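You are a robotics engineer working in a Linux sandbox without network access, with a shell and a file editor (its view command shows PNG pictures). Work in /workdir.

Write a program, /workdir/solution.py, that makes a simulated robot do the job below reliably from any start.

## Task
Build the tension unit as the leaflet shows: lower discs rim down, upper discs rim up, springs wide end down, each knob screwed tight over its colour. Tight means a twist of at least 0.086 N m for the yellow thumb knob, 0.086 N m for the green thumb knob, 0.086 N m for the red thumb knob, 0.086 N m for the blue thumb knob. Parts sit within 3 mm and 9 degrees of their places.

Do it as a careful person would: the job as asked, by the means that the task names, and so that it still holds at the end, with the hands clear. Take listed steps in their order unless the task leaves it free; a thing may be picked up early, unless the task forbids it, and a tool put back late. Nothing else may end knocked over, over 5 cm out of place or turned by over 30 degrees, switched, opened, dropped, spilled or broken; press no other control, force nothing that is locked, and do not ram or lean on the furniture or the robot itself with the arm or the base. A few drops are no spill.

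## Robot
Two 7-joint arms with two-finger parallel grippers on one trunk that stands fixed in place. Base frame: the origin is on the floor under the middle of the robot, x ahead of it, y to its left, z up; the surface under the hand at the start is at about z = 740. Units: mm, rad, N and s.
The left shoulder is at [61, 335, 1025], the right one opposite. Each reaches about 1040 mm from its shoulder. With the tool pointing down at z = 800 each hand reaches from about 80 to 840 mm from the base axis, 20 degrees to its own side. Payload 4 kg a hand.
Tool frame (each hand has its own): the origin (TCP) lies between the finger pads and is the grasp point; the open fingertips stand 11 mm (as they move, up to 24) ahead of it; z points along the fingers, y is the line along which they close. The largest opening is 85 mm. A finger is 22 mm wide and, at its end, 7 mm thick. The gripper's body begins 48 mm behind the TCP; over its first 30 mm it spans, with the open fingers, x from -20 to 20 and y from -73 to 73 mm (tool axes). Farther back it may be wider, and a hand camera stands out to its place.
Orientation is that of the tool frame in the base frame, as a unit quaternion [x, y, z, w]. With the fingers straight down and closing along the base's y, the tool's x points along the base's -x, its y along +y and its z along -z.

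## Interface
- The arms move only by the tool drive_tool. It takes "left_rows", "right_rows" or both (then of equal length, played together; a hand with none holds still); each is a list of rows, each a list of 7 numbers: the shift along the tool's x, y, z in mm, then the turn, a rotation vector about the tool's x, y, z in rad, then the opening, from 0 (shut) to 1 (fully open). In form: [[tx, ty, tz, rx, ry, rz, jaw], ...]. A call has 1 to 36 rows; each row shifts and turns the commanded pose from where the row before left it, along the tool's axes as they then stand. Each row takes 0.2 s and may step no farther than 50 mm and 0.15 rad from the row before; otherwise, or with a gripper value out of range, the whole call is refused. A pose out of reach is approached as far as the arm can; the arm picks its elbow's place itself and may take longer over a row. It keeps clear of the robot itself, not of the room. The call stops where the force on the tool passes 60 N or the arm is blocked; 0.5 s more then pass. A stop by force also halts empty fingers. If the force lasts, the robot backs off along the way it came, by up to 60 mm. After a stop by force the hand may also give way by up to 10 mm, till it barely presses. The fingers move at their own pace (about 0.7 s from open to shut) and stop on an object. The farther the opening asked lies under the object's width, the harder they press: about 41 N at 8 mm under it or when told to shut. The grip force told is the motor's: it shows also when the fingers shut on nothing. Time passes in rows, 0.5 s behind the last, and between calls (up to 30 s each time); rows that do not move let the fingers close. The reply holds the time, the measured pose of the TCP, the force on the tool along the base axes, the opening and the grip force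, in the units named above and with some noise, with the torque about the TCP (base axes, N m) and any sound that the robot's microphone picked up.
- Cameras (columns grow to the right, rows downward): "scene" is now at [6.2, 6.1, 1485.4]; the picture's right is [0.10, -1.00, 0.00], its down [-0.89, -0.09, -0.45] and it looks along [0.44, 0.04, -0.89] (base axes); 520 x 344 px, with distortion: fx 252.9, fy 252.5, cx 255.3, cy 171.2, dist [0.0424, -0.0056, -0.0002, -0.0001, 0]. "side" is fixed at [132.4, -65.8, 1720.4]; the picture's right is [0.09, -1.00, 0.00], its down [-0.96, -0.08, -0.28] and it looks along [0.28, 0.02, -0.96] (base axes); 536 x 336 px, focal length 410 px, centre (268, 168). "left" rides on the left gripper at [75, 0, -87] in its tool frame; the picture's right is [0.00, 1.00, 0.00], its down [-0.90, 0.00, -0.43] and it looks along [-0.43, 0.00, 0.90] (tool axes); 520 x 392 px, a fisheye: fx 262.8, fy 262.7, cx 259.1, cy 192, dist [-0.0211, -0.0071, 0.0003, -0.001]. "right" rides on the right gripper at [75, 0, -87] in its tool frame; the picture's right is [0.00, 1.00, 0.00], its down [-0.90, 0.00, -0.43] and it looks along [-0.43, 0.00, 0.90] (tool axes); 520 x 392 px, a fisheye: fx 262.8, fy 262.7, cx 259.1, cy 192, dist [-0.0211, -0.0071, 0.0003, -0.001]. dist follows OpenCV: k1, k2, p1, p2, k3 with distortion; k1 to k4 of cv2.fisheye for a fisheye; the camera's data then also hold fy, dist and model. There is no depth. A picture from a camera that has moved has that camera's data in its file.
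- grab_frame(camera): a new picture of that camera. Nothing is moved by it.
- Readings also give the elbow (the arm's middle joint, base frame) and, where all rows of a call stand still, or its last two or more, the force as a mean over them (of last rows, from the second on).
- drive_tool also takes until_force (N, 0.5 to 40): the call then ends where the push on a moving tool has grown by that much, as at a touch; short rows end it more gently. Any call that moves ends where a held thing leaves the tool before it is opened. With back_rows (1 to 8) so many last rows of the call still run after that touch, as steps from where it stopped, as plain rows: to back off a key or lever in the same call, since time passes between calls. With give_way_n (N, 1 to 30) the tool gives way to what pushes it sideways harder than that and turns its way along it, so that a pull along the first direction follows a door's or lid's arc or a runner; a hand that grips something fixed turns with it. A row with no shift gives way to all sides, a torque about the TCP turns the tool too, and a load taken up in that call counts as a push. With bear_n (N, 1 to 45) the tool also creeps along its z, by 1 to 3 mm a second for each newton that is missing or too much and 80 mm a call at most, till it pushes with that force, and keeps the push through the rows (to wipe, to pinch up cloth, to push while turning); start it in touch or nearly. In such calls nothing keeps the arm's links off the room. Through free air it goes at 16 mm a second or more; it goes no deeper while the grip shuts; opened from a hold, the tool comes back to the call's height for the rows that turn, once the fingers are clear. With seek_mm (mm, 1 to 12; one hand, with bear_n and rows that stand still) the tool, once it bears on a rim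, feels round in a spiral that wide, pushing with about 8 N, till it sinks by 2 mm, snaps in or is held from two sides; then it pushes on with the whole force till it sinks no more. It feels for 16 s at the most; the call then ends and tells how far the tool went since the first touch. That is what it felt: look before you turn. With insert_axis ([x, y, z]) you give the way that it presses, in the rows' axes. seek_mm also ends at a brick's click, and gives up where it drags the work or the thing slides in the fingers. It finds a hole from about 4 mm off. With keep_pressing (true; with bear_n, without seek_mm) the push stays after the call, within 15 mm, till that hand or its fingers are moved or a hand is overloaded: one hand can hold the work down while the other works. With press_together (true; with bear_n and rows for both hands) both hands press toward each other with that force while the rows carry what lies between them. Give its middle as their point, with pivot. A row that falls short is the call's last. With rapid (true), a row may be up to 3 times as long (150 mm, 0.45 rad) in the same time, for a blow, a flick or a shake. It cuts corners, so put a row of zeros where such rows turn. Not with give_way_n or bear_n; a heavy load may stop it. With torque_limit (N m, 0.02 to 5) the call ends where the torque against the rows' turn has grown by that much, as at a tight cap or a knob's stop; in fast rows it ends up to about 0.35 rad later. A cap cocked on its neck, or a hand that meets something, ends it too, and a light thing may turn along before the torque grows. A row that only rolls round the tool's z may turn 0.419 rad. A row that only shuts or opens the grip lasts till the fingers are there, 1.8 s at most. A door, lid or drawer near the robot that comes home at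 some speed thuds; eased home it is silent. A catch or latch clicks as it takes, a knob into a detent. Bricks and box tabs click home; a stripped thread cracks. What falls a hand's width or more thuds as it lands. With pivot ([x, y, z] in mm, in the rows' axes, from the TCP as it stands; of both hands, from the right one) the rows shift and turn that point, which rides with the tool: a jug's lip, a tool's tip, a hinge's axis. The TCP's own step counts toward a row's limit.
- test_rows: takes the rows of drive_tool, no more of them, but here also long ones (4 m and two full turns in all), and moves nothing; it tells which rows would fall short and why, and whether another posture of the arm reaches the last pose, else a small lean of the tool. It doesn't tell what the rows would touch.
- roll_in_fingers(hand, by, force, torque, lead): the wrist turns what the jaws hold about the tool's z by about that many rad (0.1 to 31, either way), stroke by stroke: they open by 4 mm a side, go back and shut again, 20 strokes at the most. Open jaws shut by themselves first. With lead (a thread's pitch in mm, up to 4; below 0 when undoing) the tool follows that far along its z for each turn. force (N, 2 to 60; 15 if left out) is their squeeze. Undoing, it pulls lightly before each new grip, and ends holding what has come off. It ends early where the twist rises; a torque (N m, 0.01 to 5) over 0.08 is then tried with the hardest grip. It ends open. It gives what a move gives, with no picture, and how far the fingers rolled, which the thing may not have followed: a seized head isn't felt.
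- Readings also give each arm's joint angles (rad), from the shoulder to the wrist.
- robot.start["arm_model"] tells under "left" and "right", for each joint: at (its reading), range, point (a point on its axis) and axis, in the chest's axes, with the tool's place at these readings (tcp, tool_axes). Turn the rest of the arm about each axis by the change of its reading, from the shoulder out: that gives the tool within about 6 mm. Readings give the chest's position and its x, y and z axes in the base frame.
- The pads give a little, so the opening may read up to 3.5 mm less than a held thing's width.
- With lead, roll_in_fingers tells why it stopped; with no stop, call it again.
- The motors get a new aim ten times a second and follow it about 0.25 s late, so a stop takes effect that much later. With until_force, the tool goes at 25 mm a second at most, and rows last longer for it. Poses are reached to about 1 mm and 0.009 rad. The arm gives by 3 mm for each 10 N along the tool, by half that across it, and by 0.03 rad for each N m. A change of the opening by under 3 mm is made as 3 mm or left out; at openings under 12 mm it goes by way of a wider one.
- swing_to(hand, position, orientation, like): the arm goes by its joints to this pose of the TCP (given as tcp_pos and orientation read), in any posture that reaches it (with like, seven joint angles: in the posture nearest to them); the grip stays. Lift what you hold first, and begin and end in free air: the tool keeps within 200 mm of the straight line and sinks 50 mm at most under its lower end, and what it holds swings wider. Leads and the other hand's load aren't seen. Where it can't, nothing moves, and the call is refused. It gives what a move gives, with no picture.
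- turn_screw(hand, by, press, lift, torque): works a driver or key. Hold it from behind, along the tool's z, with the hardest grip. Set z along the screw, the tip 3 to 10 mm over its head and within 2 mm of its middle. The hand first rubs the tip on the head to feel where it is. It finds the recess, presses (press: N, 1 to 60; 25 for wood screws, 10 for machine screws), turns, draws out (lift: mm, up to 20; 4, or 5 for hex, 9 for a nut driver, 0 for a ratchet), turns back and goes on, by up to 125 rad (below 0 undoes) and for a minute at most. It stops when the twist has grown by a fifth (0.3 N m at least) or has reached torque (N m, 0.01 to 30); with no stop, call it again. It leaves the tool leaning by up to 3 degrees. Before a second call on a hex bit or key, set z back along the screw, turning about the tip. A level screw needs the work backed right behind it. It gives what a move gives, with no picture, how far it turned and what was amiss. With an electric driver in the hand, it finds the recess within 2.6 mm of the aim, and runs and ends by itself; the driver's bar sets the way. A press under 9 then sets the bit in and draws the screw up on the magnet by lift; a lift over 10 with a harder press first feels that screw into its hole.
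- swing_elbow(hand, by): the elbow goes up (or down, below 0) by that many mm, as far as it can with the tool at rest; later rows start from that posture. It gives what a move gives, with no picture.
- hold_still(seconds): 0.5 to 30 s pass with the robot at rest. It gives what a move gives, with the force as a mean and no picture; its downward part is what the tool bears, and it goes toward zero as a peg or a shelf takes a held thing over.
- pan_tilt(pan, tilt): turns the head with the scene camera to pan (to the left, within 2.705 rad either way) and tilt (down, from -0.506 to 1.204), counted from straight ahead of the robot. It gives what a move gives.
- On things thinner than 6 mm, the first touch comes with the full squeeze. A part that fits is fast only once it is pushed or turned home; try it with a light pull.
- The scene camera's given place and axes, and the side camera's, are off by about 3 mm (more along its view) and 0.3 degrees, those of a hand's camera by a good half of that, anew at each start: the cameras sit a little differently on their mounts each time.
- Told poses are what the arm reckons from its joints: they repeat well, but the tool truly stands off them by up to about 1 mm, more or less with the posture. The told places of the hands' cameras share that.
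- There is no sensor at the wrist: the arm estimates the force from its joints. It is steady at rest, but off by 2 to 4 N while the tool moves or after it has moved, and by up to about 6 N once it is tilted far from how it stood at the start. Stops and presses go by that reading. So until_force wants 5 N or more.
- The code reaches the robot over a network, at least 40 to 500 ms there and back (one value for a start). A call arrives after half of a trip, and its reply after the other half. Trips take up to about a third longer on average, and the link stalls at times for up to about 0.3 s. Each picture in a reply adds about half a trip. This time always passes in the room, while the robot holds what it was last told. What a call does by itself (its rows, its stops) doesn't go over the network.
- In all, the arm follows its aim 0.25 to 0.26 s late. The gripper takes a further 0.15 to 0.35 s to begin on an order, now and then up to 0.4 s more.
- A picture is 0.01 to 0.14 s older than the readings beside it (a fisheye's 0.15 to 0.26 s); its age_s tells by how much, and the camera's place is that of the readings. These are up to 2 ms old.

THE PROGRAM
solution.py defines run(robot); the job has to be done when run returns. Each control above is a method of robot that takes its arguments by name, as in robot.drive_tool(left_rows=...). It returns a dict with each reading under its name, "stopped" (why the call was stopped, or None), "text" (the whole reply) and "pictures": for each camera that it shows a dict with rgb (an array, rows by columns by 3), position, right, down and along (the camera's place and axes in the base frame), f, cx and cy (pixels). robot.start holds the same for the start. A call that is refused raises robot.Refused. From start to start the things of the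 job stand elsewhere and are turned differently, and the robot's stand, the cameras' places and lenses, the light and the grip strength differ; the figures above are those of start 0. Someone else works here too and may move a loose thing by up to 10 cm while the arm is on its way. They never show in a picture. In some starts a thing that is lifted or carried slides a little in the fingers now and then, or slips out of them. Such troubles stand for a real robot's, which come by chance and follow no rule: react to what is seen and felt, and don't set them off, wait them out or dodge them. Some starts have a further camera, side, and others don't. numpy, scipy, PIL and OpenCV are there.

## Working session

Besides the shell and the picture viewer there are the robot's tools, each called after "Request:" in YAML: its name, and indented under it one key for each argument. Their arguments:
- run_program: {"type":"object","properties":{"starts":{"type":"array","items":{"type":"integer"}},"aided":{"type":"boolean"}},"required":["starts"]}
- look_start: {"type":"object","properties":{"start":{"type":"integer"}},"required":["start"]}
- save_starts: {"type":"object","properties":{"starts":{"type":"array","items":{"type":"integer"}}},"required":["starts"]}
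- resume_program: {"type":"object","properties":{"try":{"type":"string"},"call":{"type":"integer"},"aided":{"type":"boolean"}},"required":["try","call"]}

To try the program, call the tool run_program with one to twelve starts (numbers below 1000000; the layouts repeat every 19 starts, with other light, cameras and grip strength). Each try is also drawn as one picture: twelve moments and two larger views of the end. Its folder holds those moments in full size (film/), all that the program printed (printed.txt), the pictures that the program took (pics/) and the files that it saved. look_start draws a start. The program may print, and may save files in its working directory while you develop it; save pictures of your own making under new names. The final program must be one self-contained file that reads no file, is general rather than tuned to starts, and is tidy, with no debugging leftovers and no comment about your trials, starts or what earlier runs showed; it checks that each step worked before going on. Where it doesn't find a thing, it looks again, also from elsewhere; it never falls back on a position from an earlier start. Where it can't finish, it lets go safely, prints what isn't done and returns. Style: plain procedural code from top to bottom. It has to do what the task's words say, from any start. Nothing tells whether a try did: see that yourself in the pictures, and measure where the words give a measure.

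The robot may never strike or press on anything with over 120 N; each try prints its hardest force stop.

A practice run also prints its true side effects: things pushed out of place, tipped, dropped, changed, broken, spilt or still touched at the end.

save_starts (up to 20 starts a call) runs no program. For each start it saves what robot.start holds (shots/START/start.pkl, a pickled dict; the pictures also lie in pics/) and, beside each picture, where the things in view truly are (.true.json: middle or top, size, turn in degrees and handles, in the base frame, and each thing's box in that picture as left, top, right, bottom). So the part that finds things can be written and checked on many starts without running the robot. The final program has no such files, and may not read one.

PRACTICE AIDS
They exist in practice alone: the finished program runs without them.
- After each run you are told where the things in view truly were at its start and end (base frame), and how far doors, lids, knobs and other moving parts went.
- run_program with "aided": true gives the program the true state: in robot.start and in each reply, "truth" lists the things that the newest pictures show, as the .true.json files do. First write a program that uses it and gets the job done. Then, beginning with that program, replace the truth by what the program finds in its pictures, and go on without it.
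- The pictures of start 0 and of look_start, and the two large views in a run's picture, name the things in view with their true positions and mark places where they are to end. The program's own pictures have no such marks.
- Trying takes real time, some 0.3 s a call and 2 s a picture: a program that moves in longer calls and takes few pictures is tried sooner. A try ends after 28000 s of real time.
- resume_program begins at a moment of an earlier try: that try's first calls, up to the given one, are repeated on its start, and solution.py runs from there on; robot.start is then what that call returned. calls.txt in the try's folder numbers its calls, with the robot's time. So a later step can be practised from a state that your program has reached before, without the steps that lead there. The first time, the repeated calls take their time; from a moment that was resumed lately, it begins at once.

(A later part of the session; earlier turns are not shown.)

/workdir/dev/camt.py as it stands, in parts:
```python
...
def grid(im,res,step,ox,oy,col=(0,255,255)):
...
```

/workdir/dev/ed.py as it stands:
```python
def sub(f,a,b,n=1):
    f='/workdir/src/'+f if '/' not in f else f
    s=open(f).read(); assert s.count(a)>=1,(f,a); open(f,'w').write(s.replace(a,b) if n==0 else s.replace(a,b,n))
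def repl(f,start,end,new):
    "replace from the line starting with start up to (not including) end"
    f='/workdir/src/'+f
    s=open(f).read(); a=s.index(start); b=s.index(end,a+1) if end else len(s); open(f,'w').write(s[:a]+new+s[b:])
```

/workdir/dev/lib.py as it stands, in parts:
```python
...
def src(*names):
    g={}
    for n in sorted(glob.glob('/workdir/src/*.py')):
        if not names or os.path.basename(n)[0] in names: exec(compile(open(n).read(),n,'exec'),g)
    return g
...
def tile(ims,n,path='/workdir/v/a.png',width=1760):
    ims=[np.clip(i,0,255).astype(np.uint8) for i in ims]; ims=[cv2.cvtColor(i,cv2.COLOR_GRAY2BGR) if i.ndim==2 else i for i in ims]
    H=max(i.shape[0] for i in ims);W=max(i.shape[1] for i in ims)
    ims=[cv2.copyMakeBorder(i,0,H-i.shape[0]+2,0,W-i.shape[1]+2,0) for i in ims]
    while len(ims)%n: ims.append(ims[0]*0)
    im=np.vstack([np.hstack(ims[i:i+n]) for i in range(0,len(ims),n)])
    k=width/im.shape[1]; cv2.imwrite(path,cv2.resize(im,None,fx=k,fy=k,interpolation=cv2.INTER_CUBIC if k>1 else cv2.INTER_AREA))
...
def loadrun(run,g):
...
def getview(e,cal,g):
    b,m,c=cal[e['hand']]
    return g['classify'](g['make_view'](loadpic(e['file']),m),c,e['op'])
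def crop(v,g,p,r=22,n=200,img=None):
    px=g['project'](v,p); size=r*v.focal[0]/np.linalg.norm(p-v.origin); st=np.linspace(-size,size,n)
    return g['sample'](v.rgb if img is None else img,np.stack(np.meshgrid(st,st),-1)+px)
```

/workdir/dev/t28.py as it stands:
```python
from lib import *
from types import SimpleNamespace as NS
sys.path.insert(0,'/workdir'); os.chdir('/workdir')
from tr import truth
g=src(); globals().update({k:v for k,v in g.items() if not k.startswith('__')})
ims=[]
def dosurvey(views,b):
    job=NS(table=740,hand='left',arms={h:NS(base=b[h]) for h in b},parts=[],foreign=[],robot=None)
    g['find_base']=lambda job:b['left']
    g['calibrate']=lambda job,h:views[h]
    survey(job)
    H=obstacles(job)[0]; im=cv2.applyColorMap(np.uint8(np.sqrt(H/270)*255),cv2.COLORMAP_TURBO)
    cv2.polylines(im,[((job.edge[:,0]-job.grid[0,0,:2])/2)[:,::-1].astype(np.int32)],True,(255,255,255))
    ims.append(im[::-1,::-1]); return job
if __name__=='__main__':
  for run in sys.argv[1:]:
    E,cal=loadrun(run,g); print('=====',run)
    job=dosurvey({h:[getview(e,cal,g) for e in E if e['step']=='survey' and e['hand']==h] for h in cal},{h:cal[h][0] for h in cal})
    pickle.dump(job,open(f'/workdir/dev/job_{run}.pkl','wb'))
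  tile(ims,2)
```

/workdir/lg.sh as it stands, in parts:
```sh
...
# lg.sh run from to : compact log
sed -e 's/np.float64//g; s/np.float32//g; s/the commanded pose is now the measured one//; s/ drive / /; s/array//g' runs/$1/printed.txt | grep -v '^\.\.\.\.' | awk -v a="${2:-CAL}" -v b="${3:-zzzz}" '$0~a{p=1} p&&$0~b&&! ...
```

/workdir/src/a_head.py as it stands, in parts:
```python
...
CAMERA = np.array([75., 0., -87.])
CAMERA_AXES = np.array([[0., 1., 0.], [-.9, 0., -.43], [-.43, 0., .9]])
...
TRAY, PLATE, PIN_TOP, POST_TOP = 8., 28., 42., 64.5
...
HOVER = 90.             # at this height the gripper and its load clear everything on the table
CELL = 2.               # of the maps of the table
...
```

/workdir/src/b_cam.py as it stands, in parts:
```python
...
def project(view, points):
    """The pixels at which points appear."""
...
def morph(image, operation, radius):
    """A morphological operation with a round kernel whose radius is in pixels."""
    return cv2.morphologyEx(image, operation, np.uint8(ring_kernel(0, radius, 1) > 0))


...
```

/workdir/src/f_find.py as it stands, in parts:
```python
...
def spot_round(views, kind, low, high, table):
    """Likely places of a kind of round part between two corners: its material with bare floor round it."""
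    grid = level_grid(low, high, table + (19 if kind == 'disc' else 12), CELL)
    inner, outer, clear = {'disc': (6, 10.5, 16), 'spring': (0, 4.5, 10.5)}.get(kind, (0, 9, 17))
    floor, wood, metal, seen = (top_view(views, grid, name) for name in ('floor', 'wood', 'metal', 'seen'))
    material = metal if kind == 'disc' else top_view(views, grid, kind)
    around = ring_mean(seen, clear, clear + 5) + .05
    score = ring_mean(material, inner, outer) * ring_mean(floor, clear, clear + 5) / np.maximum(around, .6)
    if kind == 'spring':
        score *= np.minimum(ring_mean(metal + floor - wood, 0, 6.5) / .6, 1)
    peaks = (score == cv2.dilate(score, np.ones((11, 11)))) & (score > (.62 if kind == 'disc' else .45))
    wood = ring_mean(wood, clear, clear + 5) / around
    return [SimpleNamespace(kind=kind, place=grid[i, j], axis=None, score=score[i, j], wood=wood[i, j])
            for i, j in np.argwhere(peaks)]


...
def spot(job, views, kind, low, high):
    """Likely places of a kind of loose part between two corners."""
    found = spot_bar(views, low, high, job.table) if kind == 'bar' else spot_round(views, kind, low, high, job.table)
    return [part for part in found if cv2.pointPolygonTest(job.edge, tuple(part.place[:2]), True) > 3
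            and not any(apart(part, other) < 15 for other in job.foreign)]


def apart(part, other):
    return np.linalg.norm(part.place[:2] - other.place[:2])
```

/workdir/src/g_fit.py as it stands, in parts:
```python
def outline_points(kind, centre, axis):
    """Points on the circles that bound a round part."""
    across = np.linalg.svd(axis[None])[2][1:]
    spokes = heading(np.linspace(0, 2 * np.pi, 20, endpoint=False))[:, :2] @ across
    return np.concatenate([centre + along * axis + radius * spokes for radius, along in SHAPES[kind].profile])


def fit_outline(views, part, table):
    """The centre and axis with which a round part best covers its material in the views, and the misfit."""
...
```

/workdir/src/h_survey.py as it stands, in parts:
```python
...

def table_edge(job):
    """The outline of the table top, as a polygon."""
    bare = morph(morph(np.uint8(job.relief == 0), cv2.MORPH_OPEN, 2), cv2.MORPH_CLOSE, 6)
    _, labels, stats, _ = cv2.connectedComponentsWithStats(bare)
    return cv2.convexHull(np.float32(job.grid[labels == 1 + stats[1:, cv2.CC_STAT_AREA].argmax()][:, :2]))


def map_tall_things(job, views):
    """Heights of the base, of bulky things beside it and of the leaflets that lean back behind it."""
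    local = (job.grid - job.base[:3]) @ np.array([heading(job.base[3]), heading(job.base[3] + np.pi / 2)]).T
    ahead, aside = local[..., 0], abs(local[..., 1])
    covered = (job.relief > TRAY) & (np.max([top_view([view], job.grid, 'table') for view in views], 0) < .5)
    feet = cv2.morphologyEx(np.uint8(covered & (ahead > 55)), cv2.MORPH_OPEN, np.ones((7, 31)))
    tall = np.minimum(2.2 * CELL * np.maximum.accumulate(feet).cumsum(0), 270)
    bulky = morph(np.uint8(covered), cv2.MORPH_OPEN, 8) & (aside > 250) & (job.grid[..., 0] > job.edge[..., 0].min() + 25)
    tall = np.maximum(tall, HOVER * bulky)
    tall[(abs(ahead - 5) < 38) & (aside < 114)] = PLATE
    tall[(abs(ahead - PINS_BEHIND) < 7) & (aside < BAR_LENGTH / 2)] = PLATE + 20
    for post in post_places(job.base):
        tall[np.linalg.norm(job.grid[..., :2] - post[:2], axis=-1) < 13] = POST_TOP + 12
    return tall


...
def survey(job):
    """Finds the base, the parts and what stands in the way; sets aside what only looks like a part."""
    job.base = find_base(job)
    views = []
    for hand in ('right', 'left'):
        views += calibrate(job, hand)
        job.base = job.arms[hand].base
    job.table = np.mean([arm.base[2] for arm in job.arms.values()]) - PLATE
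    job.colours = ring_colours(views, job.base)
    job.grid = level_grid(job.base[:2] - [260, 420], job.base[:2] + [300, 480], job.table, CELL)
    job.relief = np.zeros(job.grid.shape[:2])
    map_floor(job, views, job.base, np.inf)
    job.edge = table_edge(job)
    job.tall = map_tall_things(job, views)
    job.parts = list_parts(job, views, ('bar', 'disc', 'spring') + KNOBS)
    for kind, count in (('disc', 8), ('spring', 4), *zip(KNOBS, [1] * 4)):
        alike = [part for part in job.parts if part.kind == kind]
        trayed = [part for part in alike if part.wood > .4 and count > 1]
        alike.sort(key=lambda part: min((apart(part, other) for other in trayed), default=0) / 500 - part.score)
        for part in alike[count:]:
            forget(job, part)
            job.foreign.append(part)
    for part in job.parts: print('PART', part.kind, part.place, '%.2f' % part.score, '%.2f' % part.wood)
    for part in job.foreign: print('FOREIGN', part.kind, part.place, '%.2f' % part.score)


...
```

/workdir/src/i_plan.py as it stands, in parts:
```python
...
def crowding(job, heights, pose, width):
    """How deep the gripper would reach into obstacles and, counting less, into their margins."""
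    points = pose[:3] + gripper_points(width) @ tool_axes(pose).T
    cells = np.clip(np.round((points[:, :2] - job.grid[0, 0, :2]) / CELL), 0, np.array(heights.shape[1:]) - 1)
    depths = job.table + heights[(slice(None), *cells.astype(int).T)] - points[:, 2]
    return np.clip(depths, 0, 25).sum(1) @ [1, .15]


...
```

View /workdir/v/a.png

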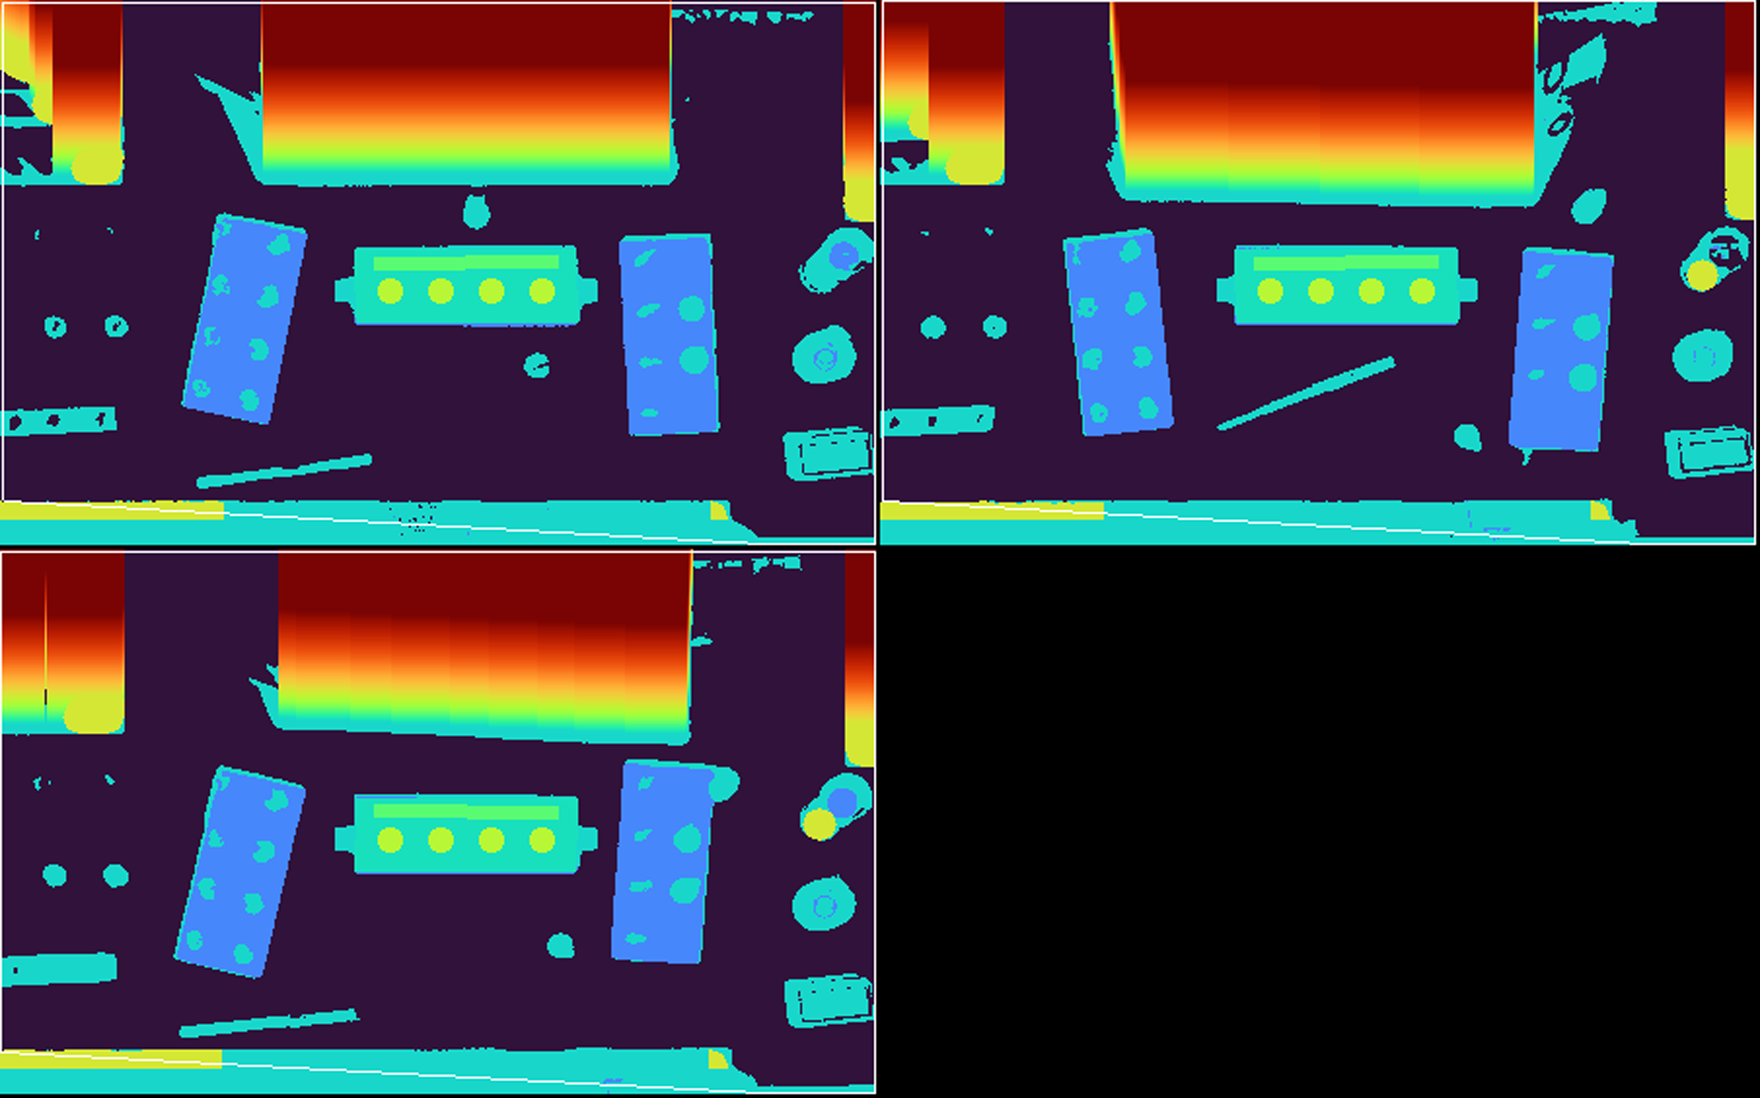

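```bash
cd /workdir/dev && python - <<'EOF'
from ed import *
repl('h_survey.py','def table_edge','def map_tall_things','''def map_table_top(job):
    """The cells that lie behind the table's front edge."""
    bare = morph(morph(np.uint8(job.relief == 0), cv2.MORPH_OPEN, 3), cv2.MORPH_CLOSE, 15)
    return morph(np.maximum.accumulate(bare), cv2.MORPH_ERODE, 2) > 0


''')
sub('h_survey.py','job.edge = table_edge(job)','job.top = map_table_top(job)')
repl('h_survey.py','    bulky = ','    tall[(abs(ahead - 5)','''    bulky = morph(morph(np.uint8((job.relief > TRAY) & job.top), cv2.MORPH_CLOSE, 5), cv2.MORPH_OPEN, 10)
    tall = np.maximum(tall, HOVER * bulky * (aside > 280))
''')
repl('f_find.py','    return [part for part in found if cv2.point','def apart','''    return [part for part in found if job.top[cells_of(job, part.place)]
            and not any(other.kind == kind and apart(part, other) < 15 for other in job.foreign)]


def cells_of(job, points):
    """The indices of points in the maps of the table."""
    cells = np.clip(np.round((points[..., :2] - job.grid[0, 0, :2]) / CELL), 0, np.array(job.grid.shape[:2]) - 1)
    return tuple(cells.astype(int).T)


''')
repl('i_plan.py','    cells = np.clip(np.round','    return np.clip(depths','''    depths = job.table + heights[(slice(None), *cells_of(job, points))] - points[:, 2]
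''')
sub('f_find.py',"(.62 if kind == 'disc' else .45)","{'disc': .62, 'spring': .7}.get(kind, .5)")
sub('/workdir/dev/t28.py',"cv2.polylines(im,[((job.edge[:,0]-job.grid[0,0,:2])/2)[:,::-1].astype(np.int32)],True,(255,255,255))","im[~job.top]//=3")
EOF
python t28.py 015_start0 015_start4 015_start7 | grep -v PART
cat > t29.py <<'EOF'
from lib import *
from types import SimpleNamespace as NS
g=src(); globals().update({k:v for k,v in g.items() if not k.startswith('__')})
# replay all inspect pairs of a run
for run in sys.argv[2:]:
    E,cal=loadrun(run,g); job=pickle.load(open(f'/workdir/dev/job_{run}.pkl','rb')); print('=====',run)
    E=[e for e in E if e['step']!='survey' and e['tag'] is None and e['op']<60]
    for a,b in zip(E,E[1:]):
        if b['call']-a['call']!=2 or a['step']!=b['step']: continue
        kind='bar' if 'bar' in a['step'] else 'disc' if 'disc' in a['step'] else 'spring' if 'spring' in a['step'] else a['step'].split()[0]
        if kind not in sys.argv[1].split(','): continue
        vs=[getview(e,cal,g) for e in (a,b)]
        tcp=vs[1].origin-(CAMERA@CAMERA_AXES.T)@vs[1].axes
        guess=NS(place=tcp)
        f=[min(spot(job,[v],kind,tcp[:2]-140,tcp[:2]+140),key=lambda p:apart(p,guess),default=None) for v in vs]
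        print(a['call'],a['step'],[None if p is None else (p.place[:2],round(float(p.score),2),round(float(p.wood),2)) for p in f])
        if f[1] is None or apart(f[1],guess)>25: continue
        t=time.time(); (measure_bar if kind=='bar' else measure_round)(vs,f[1],740); print('      %.1fs'%(time.time()-t))
EOF
python t29.py spring,yellow,green,red,blue 015_start0 015_start4 015_start7 | sed 's/np.float64//g; s/array//g'
```

```text
===== 015_start0
FOREIGN disc [475.68 341.38 759.  ] 0.88
FOREIGN disc [475.68 399.38 759.  ] 0.85
FOREIGN spring [ 769.68 -306.62  752.  ] 0.82
FOREIGN spring [553.68 337.38 752.  ] 0.92
FOREIGN spring [557.68 393.38 752.  ] 0.94
FOREIGN spring [569.68 415.38 752.  ] 0.87
FOREIGN spring [519.68 459.38 752.  ] 0.92
FOREIGN spring [551.68 465.38 752.  ] 0.93
FOREIGN spring [489.68 465.38 752.  ] 0.93
FOREIGN blue [ 333.68 -342.62  752.  ] 0.50
===== 015_start4
FOREIGN disc [473.64 442.88 759.  ] 0.88
FOREIGN disc [473.64 500.88 759.  ] 0.85
FOREIGN spring [771.64 -83.12 752.  ] 0.72
FOREIGN spring [551.64 438.88 752.  ] 0.92
FOREIGN spring [553.64 496.88 752.  ] 0.94
FOREIGN spring [487.64 566.88 752.  ] 0.93
FOREIGN spring [549.64 566.88 752.  ] 0.93
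FOREIGN spring [647.64 510.88 752.  ] 0.74
FOREIGN spring [643.64 534.88 752.  ] 0.78
FOREIGN spring [703.64 552.88 752.  ] 0.73
===== 015_start7
FOREIGN disc [523.8  391.74 758.98] 0.90
FOREIGN disc [523.8  449.74 758.98] 0.90
FOREIGN spring [ 819.8  -256.26  751.98] 0.77
FOREIGN spring [603.8  385.74 751.98] 0.90
FOREIGN spring [603.8  445.74 751.98] 0.94
FOREIGN spring [539.8  515.74 751.98] 0.93
FOREIGN spring [601.8  515.74 751.98] 0.93
FOREIGN spring [617.8  465.74 751.98] 0.81
===== 015_start0
141 spring at yellow [(([ 549.29, -191.08]), 0.95, 0.95), (([ 549.29, -189.08]), 0.95, 0.95)]
   costs [((3.9), (1.0), 756), ((20.1), (-0.99), 755), ((24.1), (-0.2), 754), ((24.2), (-0.38), 755), ((25.2), (0.16), 756), ((34.5), (-0.21), 754)]
   fit spring [ 547.82 -189.61  756.35] [0. 0. 1.] misfit 0.024 moved [-1.47 -0.53  4.35]
      0.2s
152 spring at green [(([ 445.25, -193.15]), 0.8, 0.95), (([ 445.25, -193.15]), 0.95, 0.95)]
   costs [((2.3), (0.99), 758), ((13.3), (-0.99), 756), ((23.5), (-0.1), 753), ((26.2), (0.04), 754), ((29.7), (-0.07), 754), ((30.0), (0.01), 755)]
   fit spring [ 443.2  -194.42  757.54] [0. 0. 1.] misfit 0.014 moved [-2.06 -1.27  5.54]
      0.2s
163 spring at red [(([ 496.24, -192.8 ]), 0.79, 0.95), (([ 496.24, -192.8 ]), 0.95, 0.95)]
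   costs [((2.8), (0.99), 757), ((16.3), (-0.01), 755), ((16.4), (-0.98), 756), ((21.7), (-0.11), 753), ((28.5), (-0.12), 753), ((31.3), (-0.0), 754)]
   fit spring [ 495.39 -190.94  757.34] [0. 0. 1.] misfit 0.019 moved [-0.84  1.85  5.34]
      0.3s
165 spring at red [(([ 496.17, -192.12]), 0.95, 0.95), (([ 498.17, -192.12]), 0.95, 0.95)]
167 spring at red [(([ 391.42, -196.9 ]), 0.95, 0.95), (([ 393.42, -196.9 ]), 0.95, 0.95)]
   costs [((2.2), (1.0), 757), ((12.1), (-0.99), 756), ((21.7), (-0.01), 755), ((23.9), (-0.08), 754), ((26.7), (-0.09), 754), ((29.8), (0.05), 755)]
   fit spring [ 391.59 -196.37  757.02] [0. 0. 1.] misfit 0.015 moved [-1.83  0.54  5.02]
      0.2s
177 spring at red [(([410.64,  -9.77]), 0.9, 0.0), (([406.64, -11.77]), 0.93, 0.0)]
   costs [((8.5), (-0.84), 749), ((19.6), (0.93), 749), ((26.4), (-0.07), 745), ((30.4), (-0.02), 746), ((31.6), (-0.07), 746), ((42.0), (0.01), 746)]
   fit spring [407.95 -11.16 748.61] [-0.45 -0.31 -0.84] misfit 0.048 moved [ 1.31  0.61 -3.39]
      0.2s
188 spring at red [(([380.5 ,  42.53]), 0.94, 0.0), (([376.5 ,  44.53]), 0.94, 0.0)]
190 spring at red [(([376.29,  44.33]), 0.94, 0.0), (([378.29,  42.33]), 0.95, 0.0)]
192 spring at red [(([378.66,  42.39]), 0.95, 0.0), (([376.66,  42.39]), 0.92, 0.0)]
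194 spring at red [None, None]
196 spring at red [(([375.95,  38.43]), 0.89, 0.0), (([377.95,  42.43]), 0.95, 0.0)]
198 spring at red [(([378.21,  43.4 ]), 0.95, 0.0), (([376.21,  43.4 ]), 0.92, 0.0)]
200 spring at red [(([376.22,  42.54]), 0.92, 0.0), (([378.22,  42.54]), 0.95, 0.0)]
202 spring at red [(([378.95,  43.07]), 0.95, 0.0), (([376.95,  43.07]), 0.92, 0.0)]
204 spring at red [None, None]
206 spring at red [None, (([379.23,  40.86]), 0.95, 0.0)]
208 spring at red [(([377.72,  43.16]), 0.95, 0.0), (([375.72,  43.16]), 0.92, 0.0)]
210 spring at red [(([375.86,  42.69]), 0.92, 0.0), (([379.86,  40.69]), 0.94, 0.0)]
===== 015_start4
132 spring at yellow [(([346.  , -91.77]), 0.93, 0.24), (([344.  , -89.77]), 0.94, 0.25)]
   costs [((11.4), (-0.11), 745), ((11.4), (-0.11), 745), ((12.0), (-0.16), 746), ((30.0), (-0.19), 751), ((35.2), (-0.11), 746), ((37.0), (0.82), 750)]
   fit spring [346.   -91.64 745.19] [-0.99  0.08 -0.11] misfit 0.050 moved [ 2.   -1.87 -6.82]
      0.5s
145 spring at green [(([ 430.16, -101.33]), 0.84, 0.95), (([ 432.16, -101.33]), 0.95, 0.95)]
   costs [((3.9), (0.99), 757), ((14.1), (-0.99), 756), ((20.0), (0.04), 755), ((24.3), (-0.11), 753), ((31.5), (-0.07), 754), ((32.9), (-0.13), 753)]
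   fit spring [ 429.61 -100.75  757.12] [0. 0. 1.] misfit 0.025 moved [-2.55  0.59  5.12]
      0.3s
156 spring at red [(([ 534.75, -107.55]), 0.95, 0.95), (([ 484.75, -105.55]), 0.95, 0.95)]
   costs [((5.7), (1.0), 757), ((13.3), (-0.99), 756), ((29.1), (0.0), 755), ((29.3), (-0.12), 754), ((29.7), (0.03), 755), ((31.6), (-0.09), 753)]
   fit spring [ 482.2  -105.97  756.96] [0. 0. 1.] misfit 0.037 moved [-2.55 -0.41  4.95]
      0.3s
158 spring at red [(([ 536.74, -107.75]), 0.91, 0.91), (([ 534.74, -111.75]), 0.95, 0.95)]
160 spring at red [(([ 535.97, -110.21]), 0.95, 0.95), (([ 535.97, -108.21]), 0.95, 0.95)]
   costs [((2.7), (1.0), 756), ((16.3), (0.25), 756), ((17.7), (-0.99), 755), ((18.9), (-0.25), 755), ((26.8), (-0.34), 755), ((28.6), (0.3), 756)]
   fit spring [ 533.64 -109.09  756.45] [0. 0. 1.] misfit 0.017 moved [-2.32 -0.88  4.44]
      0.2s
179 spring at blue [(([ 482.4 , -104.22]), 0.72, 0.95), (([ 482.4 , -106.22]), 0.95, 0.95)]
   costs [((5.0), (0.99), 757), ((15.8), (-0.99), 755), ((20.7), (-0.01), 754), ((24.5), (-0.1), 753), ((29.8), (-0.04), 754), ((32.0), (-0.11), 753)]
   fit spring [ 481.11 -104.8   756.77] [0. 0. 1.] misfit 0.033 moved [-1.29  1.42  4.76]
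      0.2s
192 spring at blue [(([ 482.82, -106.04]), 0.84, 0.95), (([ 482.82, -106.04]), 0.95, 0.95)]
   costs [((2.7), (0.99), 757), ((14.9), (-0.99), 755), ((23.8), (-0.11), 753), ((25.0), (-0.11), 753), ((26.0), (0.04), 755), ((28.8), (0.03), 755)]
   fit spring [ 481.56 -106.37  756.84] [0. 0. 1.] misfit 0.019 moved [-1.26 -0.33  4.83]
      0.2s
203 yellow knob [(([ 477.61, -153.73]), 0.95, 0.95), (([ 479.61, -155.73]), 0.92, 0.88)]
   costs [((9.2), (1.0), 756), ((15.2), (-0.99), 756), ((32.3), (-0.26), 758), ((39.0), (-0.28), 758), ((40.7), (0.31), 760), ((40.7), (-0.27), 758)]
   fit yellow [ 478.19 -156.51  755.6 ] [0. 0. 1.] misfit 0.021 moved [-1.42 -0.79  3.6 ]
      0.2s
209 yellow knob [(([ 477.21, -154.79]), 0.79, 0.8), (([ 475.21, -146.79]), 0.53, 0.92)]
264 green knob [(([367.46, -33.43]), 0.94, 0.0), (([365.46, -33.43]), 0.94, 0.0)]
   costs [((2.8), (1.0), 750), ((12.4), (-0.99), 748), ((28.7), (-0.26), 751), ((34.9), (-0.25), 750), ((34.9), (-0.23), 751), ((37.1), (0.22), 751)]
   fit green [366.92 -32.91 749.56] [0. 0. 1.] misfit 0.007 moved [ 1.47  0.51 -2.44]
      0.2s
310 red knob [(([ 598.2 , -158.23]), 0.93, 0.0), (([ 596.2 , -156.23]), 0.95, 0.0)]
   costs [((5.2), (1.0), 749), ((20.2), (-1.0), 748), ((26.4), (0.24), 752), ((26.8), (-0.14), 750), ((31.0), (0.13), 752), ((31.6), (-0.2), 751)]
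   fit red [ 598.69 -156.22  749.31] [0. 0. 1.] misfit 0.014 moved [ 2.49  0.01 -2.69]
      0.2s
366 blue knob [(([ 427.48, -150.12]), 0.95, 0.95), (([ 427.48, -154.12]), 0.91, 0.79)]
   costs [((2.2), (0.99), 758), ((11.0), (-0.99), 757), ((21.2), (-0.25), 759), ((28.5), (0.26), 759), ((32.1), (-0.22), 759), ((34.0), (0.23), 760)]
   fit blue [ 426.04 -151.65  758.35] [0. 0. 1.] misfit 0.006 moved [-1.44  2.47  6.35]
      0.3s
===== 015_start7
135 spring at yellow [(([ 463.9 , -131.31]), 0.91, 0.95), (([ 465.9 , -131.31]), 0.95, 0.95)]
   costs [((1.7), (1.0), 757), ((9.7), (-0.99), 756), ((20.9), (0.02), 755), ((22.4), (-0.11), 753), ((27.5), (-0.11), 754), ((30.4), (-0.11), 754)]
   fit spring [ 464.56 -130.2   756.94] [0. 0. 1.] misfit 0.012 moved [-1.34  1.11  4.96]
      0.2s
146 spring at green [(([ 569.25, -137.4 ]), 0.95, 0.95), (([ 623.25, -141.4 ]), 0.95, 0.95)]
148 spring at green [(([ 514.21, -133.35]), 0.95, 0.95), (([ 568.21, -137.35]), 0.95, 0.95)]
150 spring at green [(([ 566.97, -137.86]), 0.95, 0.95), (([ 516.97, -131.86]), 0.95, 0.95)]
   costs [((5.5), (1.0), 757), ((10.4), (-0.98), 756), ((17.5), (0.0), 755), ((20.5), (-0.06), 754), ((23.7), (-0.11), 754), ((27.8), (0.03), 755)]
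   fit spring [ 516.73 -134.68  756.73] [0. 0. 1.] misfit 0.037 moved [-0.24 -2.81  4.75]
      0.3s
161 spring at red [(([ 622.27, -142.3 ]), 0.94, 0.94), (([ 622.27, -140.3 ]), 0.95, 0.95)]
   costs [((17.4), (1.0), 756), ((28.6), (-0.32), 755), ((30.6), (-0.99), 755), ((33.1), (0.27), 756), ((40.3), (0.19), 756), ((42.8), (-0.32), 755)]
   fit spring [ 620.45 -141.52  756.18] [0. 0. 1.] misfit 0.095 moved [-1.83 -1.21  4.21]
      0.3s
180 spring at blue [(([ 569.35, -137.17]), 0.95, 0.95), (([ 569.35, -139.17]), 0.95, 0.95)]
   costs [((6.7), (0.99), 757), ((22.8), (-1.0), 755), ((24.3), (-0.35), 755), ((26.7), (-0.17), 753), ((30.3), (0.16), 755), ((31.5), (0.19), 756)]
   fit spring [ 567.61 -137.67  756.59] [0. 0. 1.] misfit 0.047 moved [-1.74  1.5   4.62]
      0.2s
192 yellow knob [(([ 565.7 , -183.73]), 0.95, 0.95), (([ 565.7 , -187.73]), 0.93, 0.85)]
   costs [((3.8), (0.99), 758), ((16.3), (-0.99), 756), ((39.1), (-0.25), 758), ((39.7), (-0.29), 758), ((42.3), (0.28), 760), ((42.5), (-0.27), 758)]
   fit yellow [ 565.37 -186.09  758.09] [0. 0. 1.] misfit 0.008 moved [-0.32  1.65  6.11]
      0.3s
214 green knob [(([460.7 , -57.26]), 0.95, 0.0), (([456.7 , -55.26]), 0.95, 0.0)]
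   costs [((3.1), (1.0), 750), ((13.3), (-0.99), 748), ((31.9), (-0.29), 751), ((33.6), (-0.24), 751), ((36.2), (-0.31), 751), ((37.9), (-0.24), 750)]
   fit green [458.6  -56.21 749.65] [0. 0. 1.] misfit 0.007 moved [ 1.9  -0.95 -2.33]
      0.3s
264 red knob [(([ 618.02, -223.17]), 0.91, 0.29), (([ 618.02, -223.17]), 0.92, 0.27)]
   costs [((3.7), (0.92), 753), ((15.8), (0.98), 756), ((19.4), (-0.35), 752), ((20.6), (0.32), 753), ((22.8), (-0.97), 751), ((34.8), (-0.16), 757)]
   fit red [ 618.19 -222.92  752.82] [-0.03 -0.39  0.92] misfit 0.008 moved [0.17 0.26 0.84]
      0.6s
302 blue knob [(([ 512.79, -181.25]), 0.95, 0.95), (([ 512.79, -185.25]), 0.89, 0.77)]
   costs [((3.3), (0.99), 758), ((15.4), (-0.98), 756), ((32.5), (-0.3), 758), ((35.6), (-0.23), 758), ((35.7), (-0.27), 758), ((39.8), (0.22), 760)]
   fit blue [ 513.37 -182.45  758.33] [0. 0. 1.] misfit 0.009 moved [0.58 2.81 6.36]
      0.3s
```

View /workdir/v/a.png

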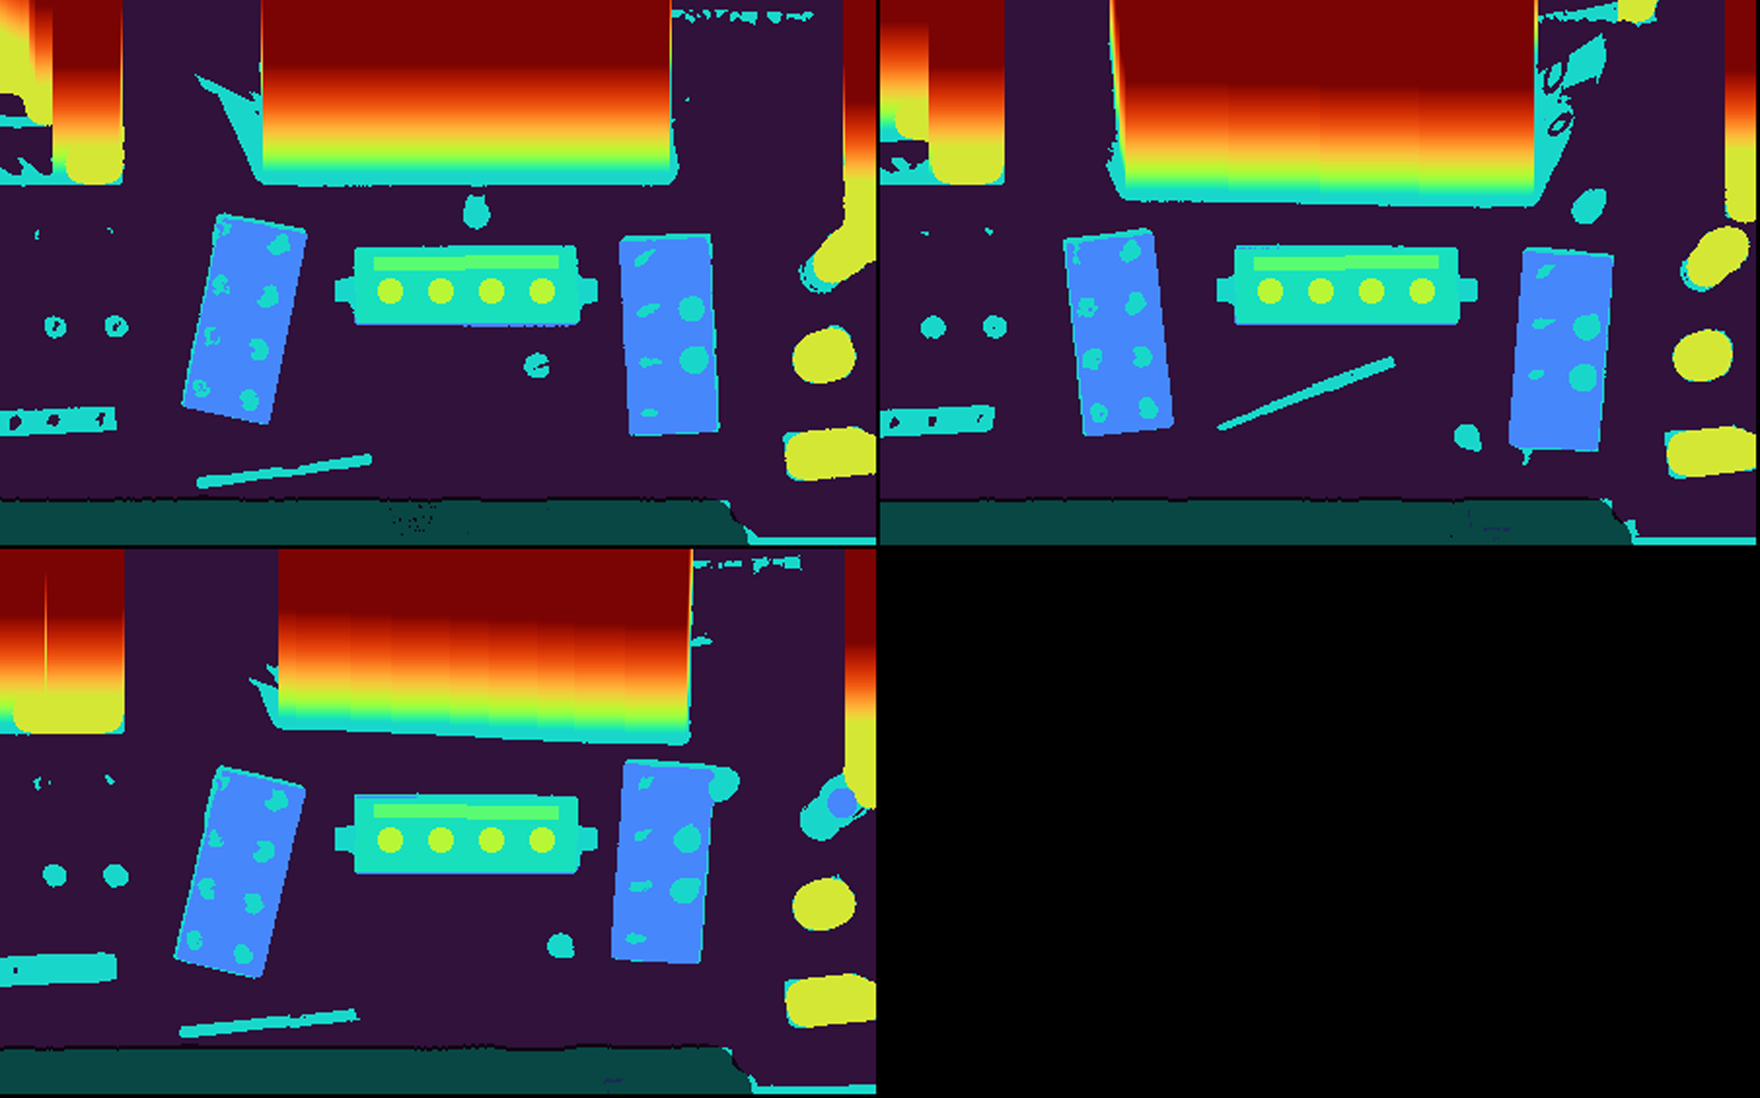

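```bash
cd /workdir/dev && cat > t30.py <<'EOF'
from lib import *
from types import SimpleNamespace as NS
g=src(); globals().update({k:v for k,v in g.items() if not k.startswith('__')})
def overlay(v,kind,c,a,p,r=20,n=300):
    px=project(v,p); size=r*v.focal[0]/np.linalg.norm(p-v.origin)
    out=[]
    for im in (crop(v,g,p,r,n)[...,::-1].copy(),cv2.cvtColor(crop(v,g,p,r,n,img=v.maps[kind])*255,cv2.COLOR_GRAY2BGR)):
        for q in (project(v,outline_points(kind,c,a))-px)/size*n/2+n/2: cv2.circle(im,tuple(int(t) for t in q),2,(0,0,255),-1)
        out.append(im)
    return out
if __name__=='__main__':
  ims=[]
  for run,calls,p,w in (('015_start0',(177,179),(408,-11,752),0),('015_start4',(132,134),(345,-91,752),.25)):
    E,cal=loadrun(run,g); vs=[getview(e,cal,g) for e in E if e['call'] in calls]
    part=NS(kind='spring',place=np.array(p,float),wood=w)
    c,a,m=fit_outline(vs,part,740); print(c,a,m)
    for v in vs: ims+=overlay(v,'spring',c,a,part.place-[0,0,5])
  tile(ims,4)
EOF
python t30.py
```

```text
   costs [(np.float64(8.4), np.float64(-0.85), 748), (np.float64(19.3), np.float64(0.94), 749), (np.float64(30.8), np.float64(-0.02), 746), (np.float64(32.3), np.float64(-0.07), 746), (np.float64(41.2), np.float64(-0.02), 746), (np.float64(46.3), np.float64(-0.06), 746)]
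[408.03 -11.08 748.49] [-0.43 -0.3  -0.85] 0.04684516213945393
   costs [(np.float64(11.8), np.float64(-0.11), 745), (np.float64(11.8), np.float64(-0.11), 745), (np.float64(11.9), np.float64(-0.13), 745), (np.float64(31.8), np.float64(-0.27), 752), (np.float64(35.8), np.float64(-0.11), 746), (np.float64(37.4), np.float64(0.82), 750)]
[346.01 -91.55 745.4 ] [-0.99  0.07 -0.11] 0.05152630331491176
```

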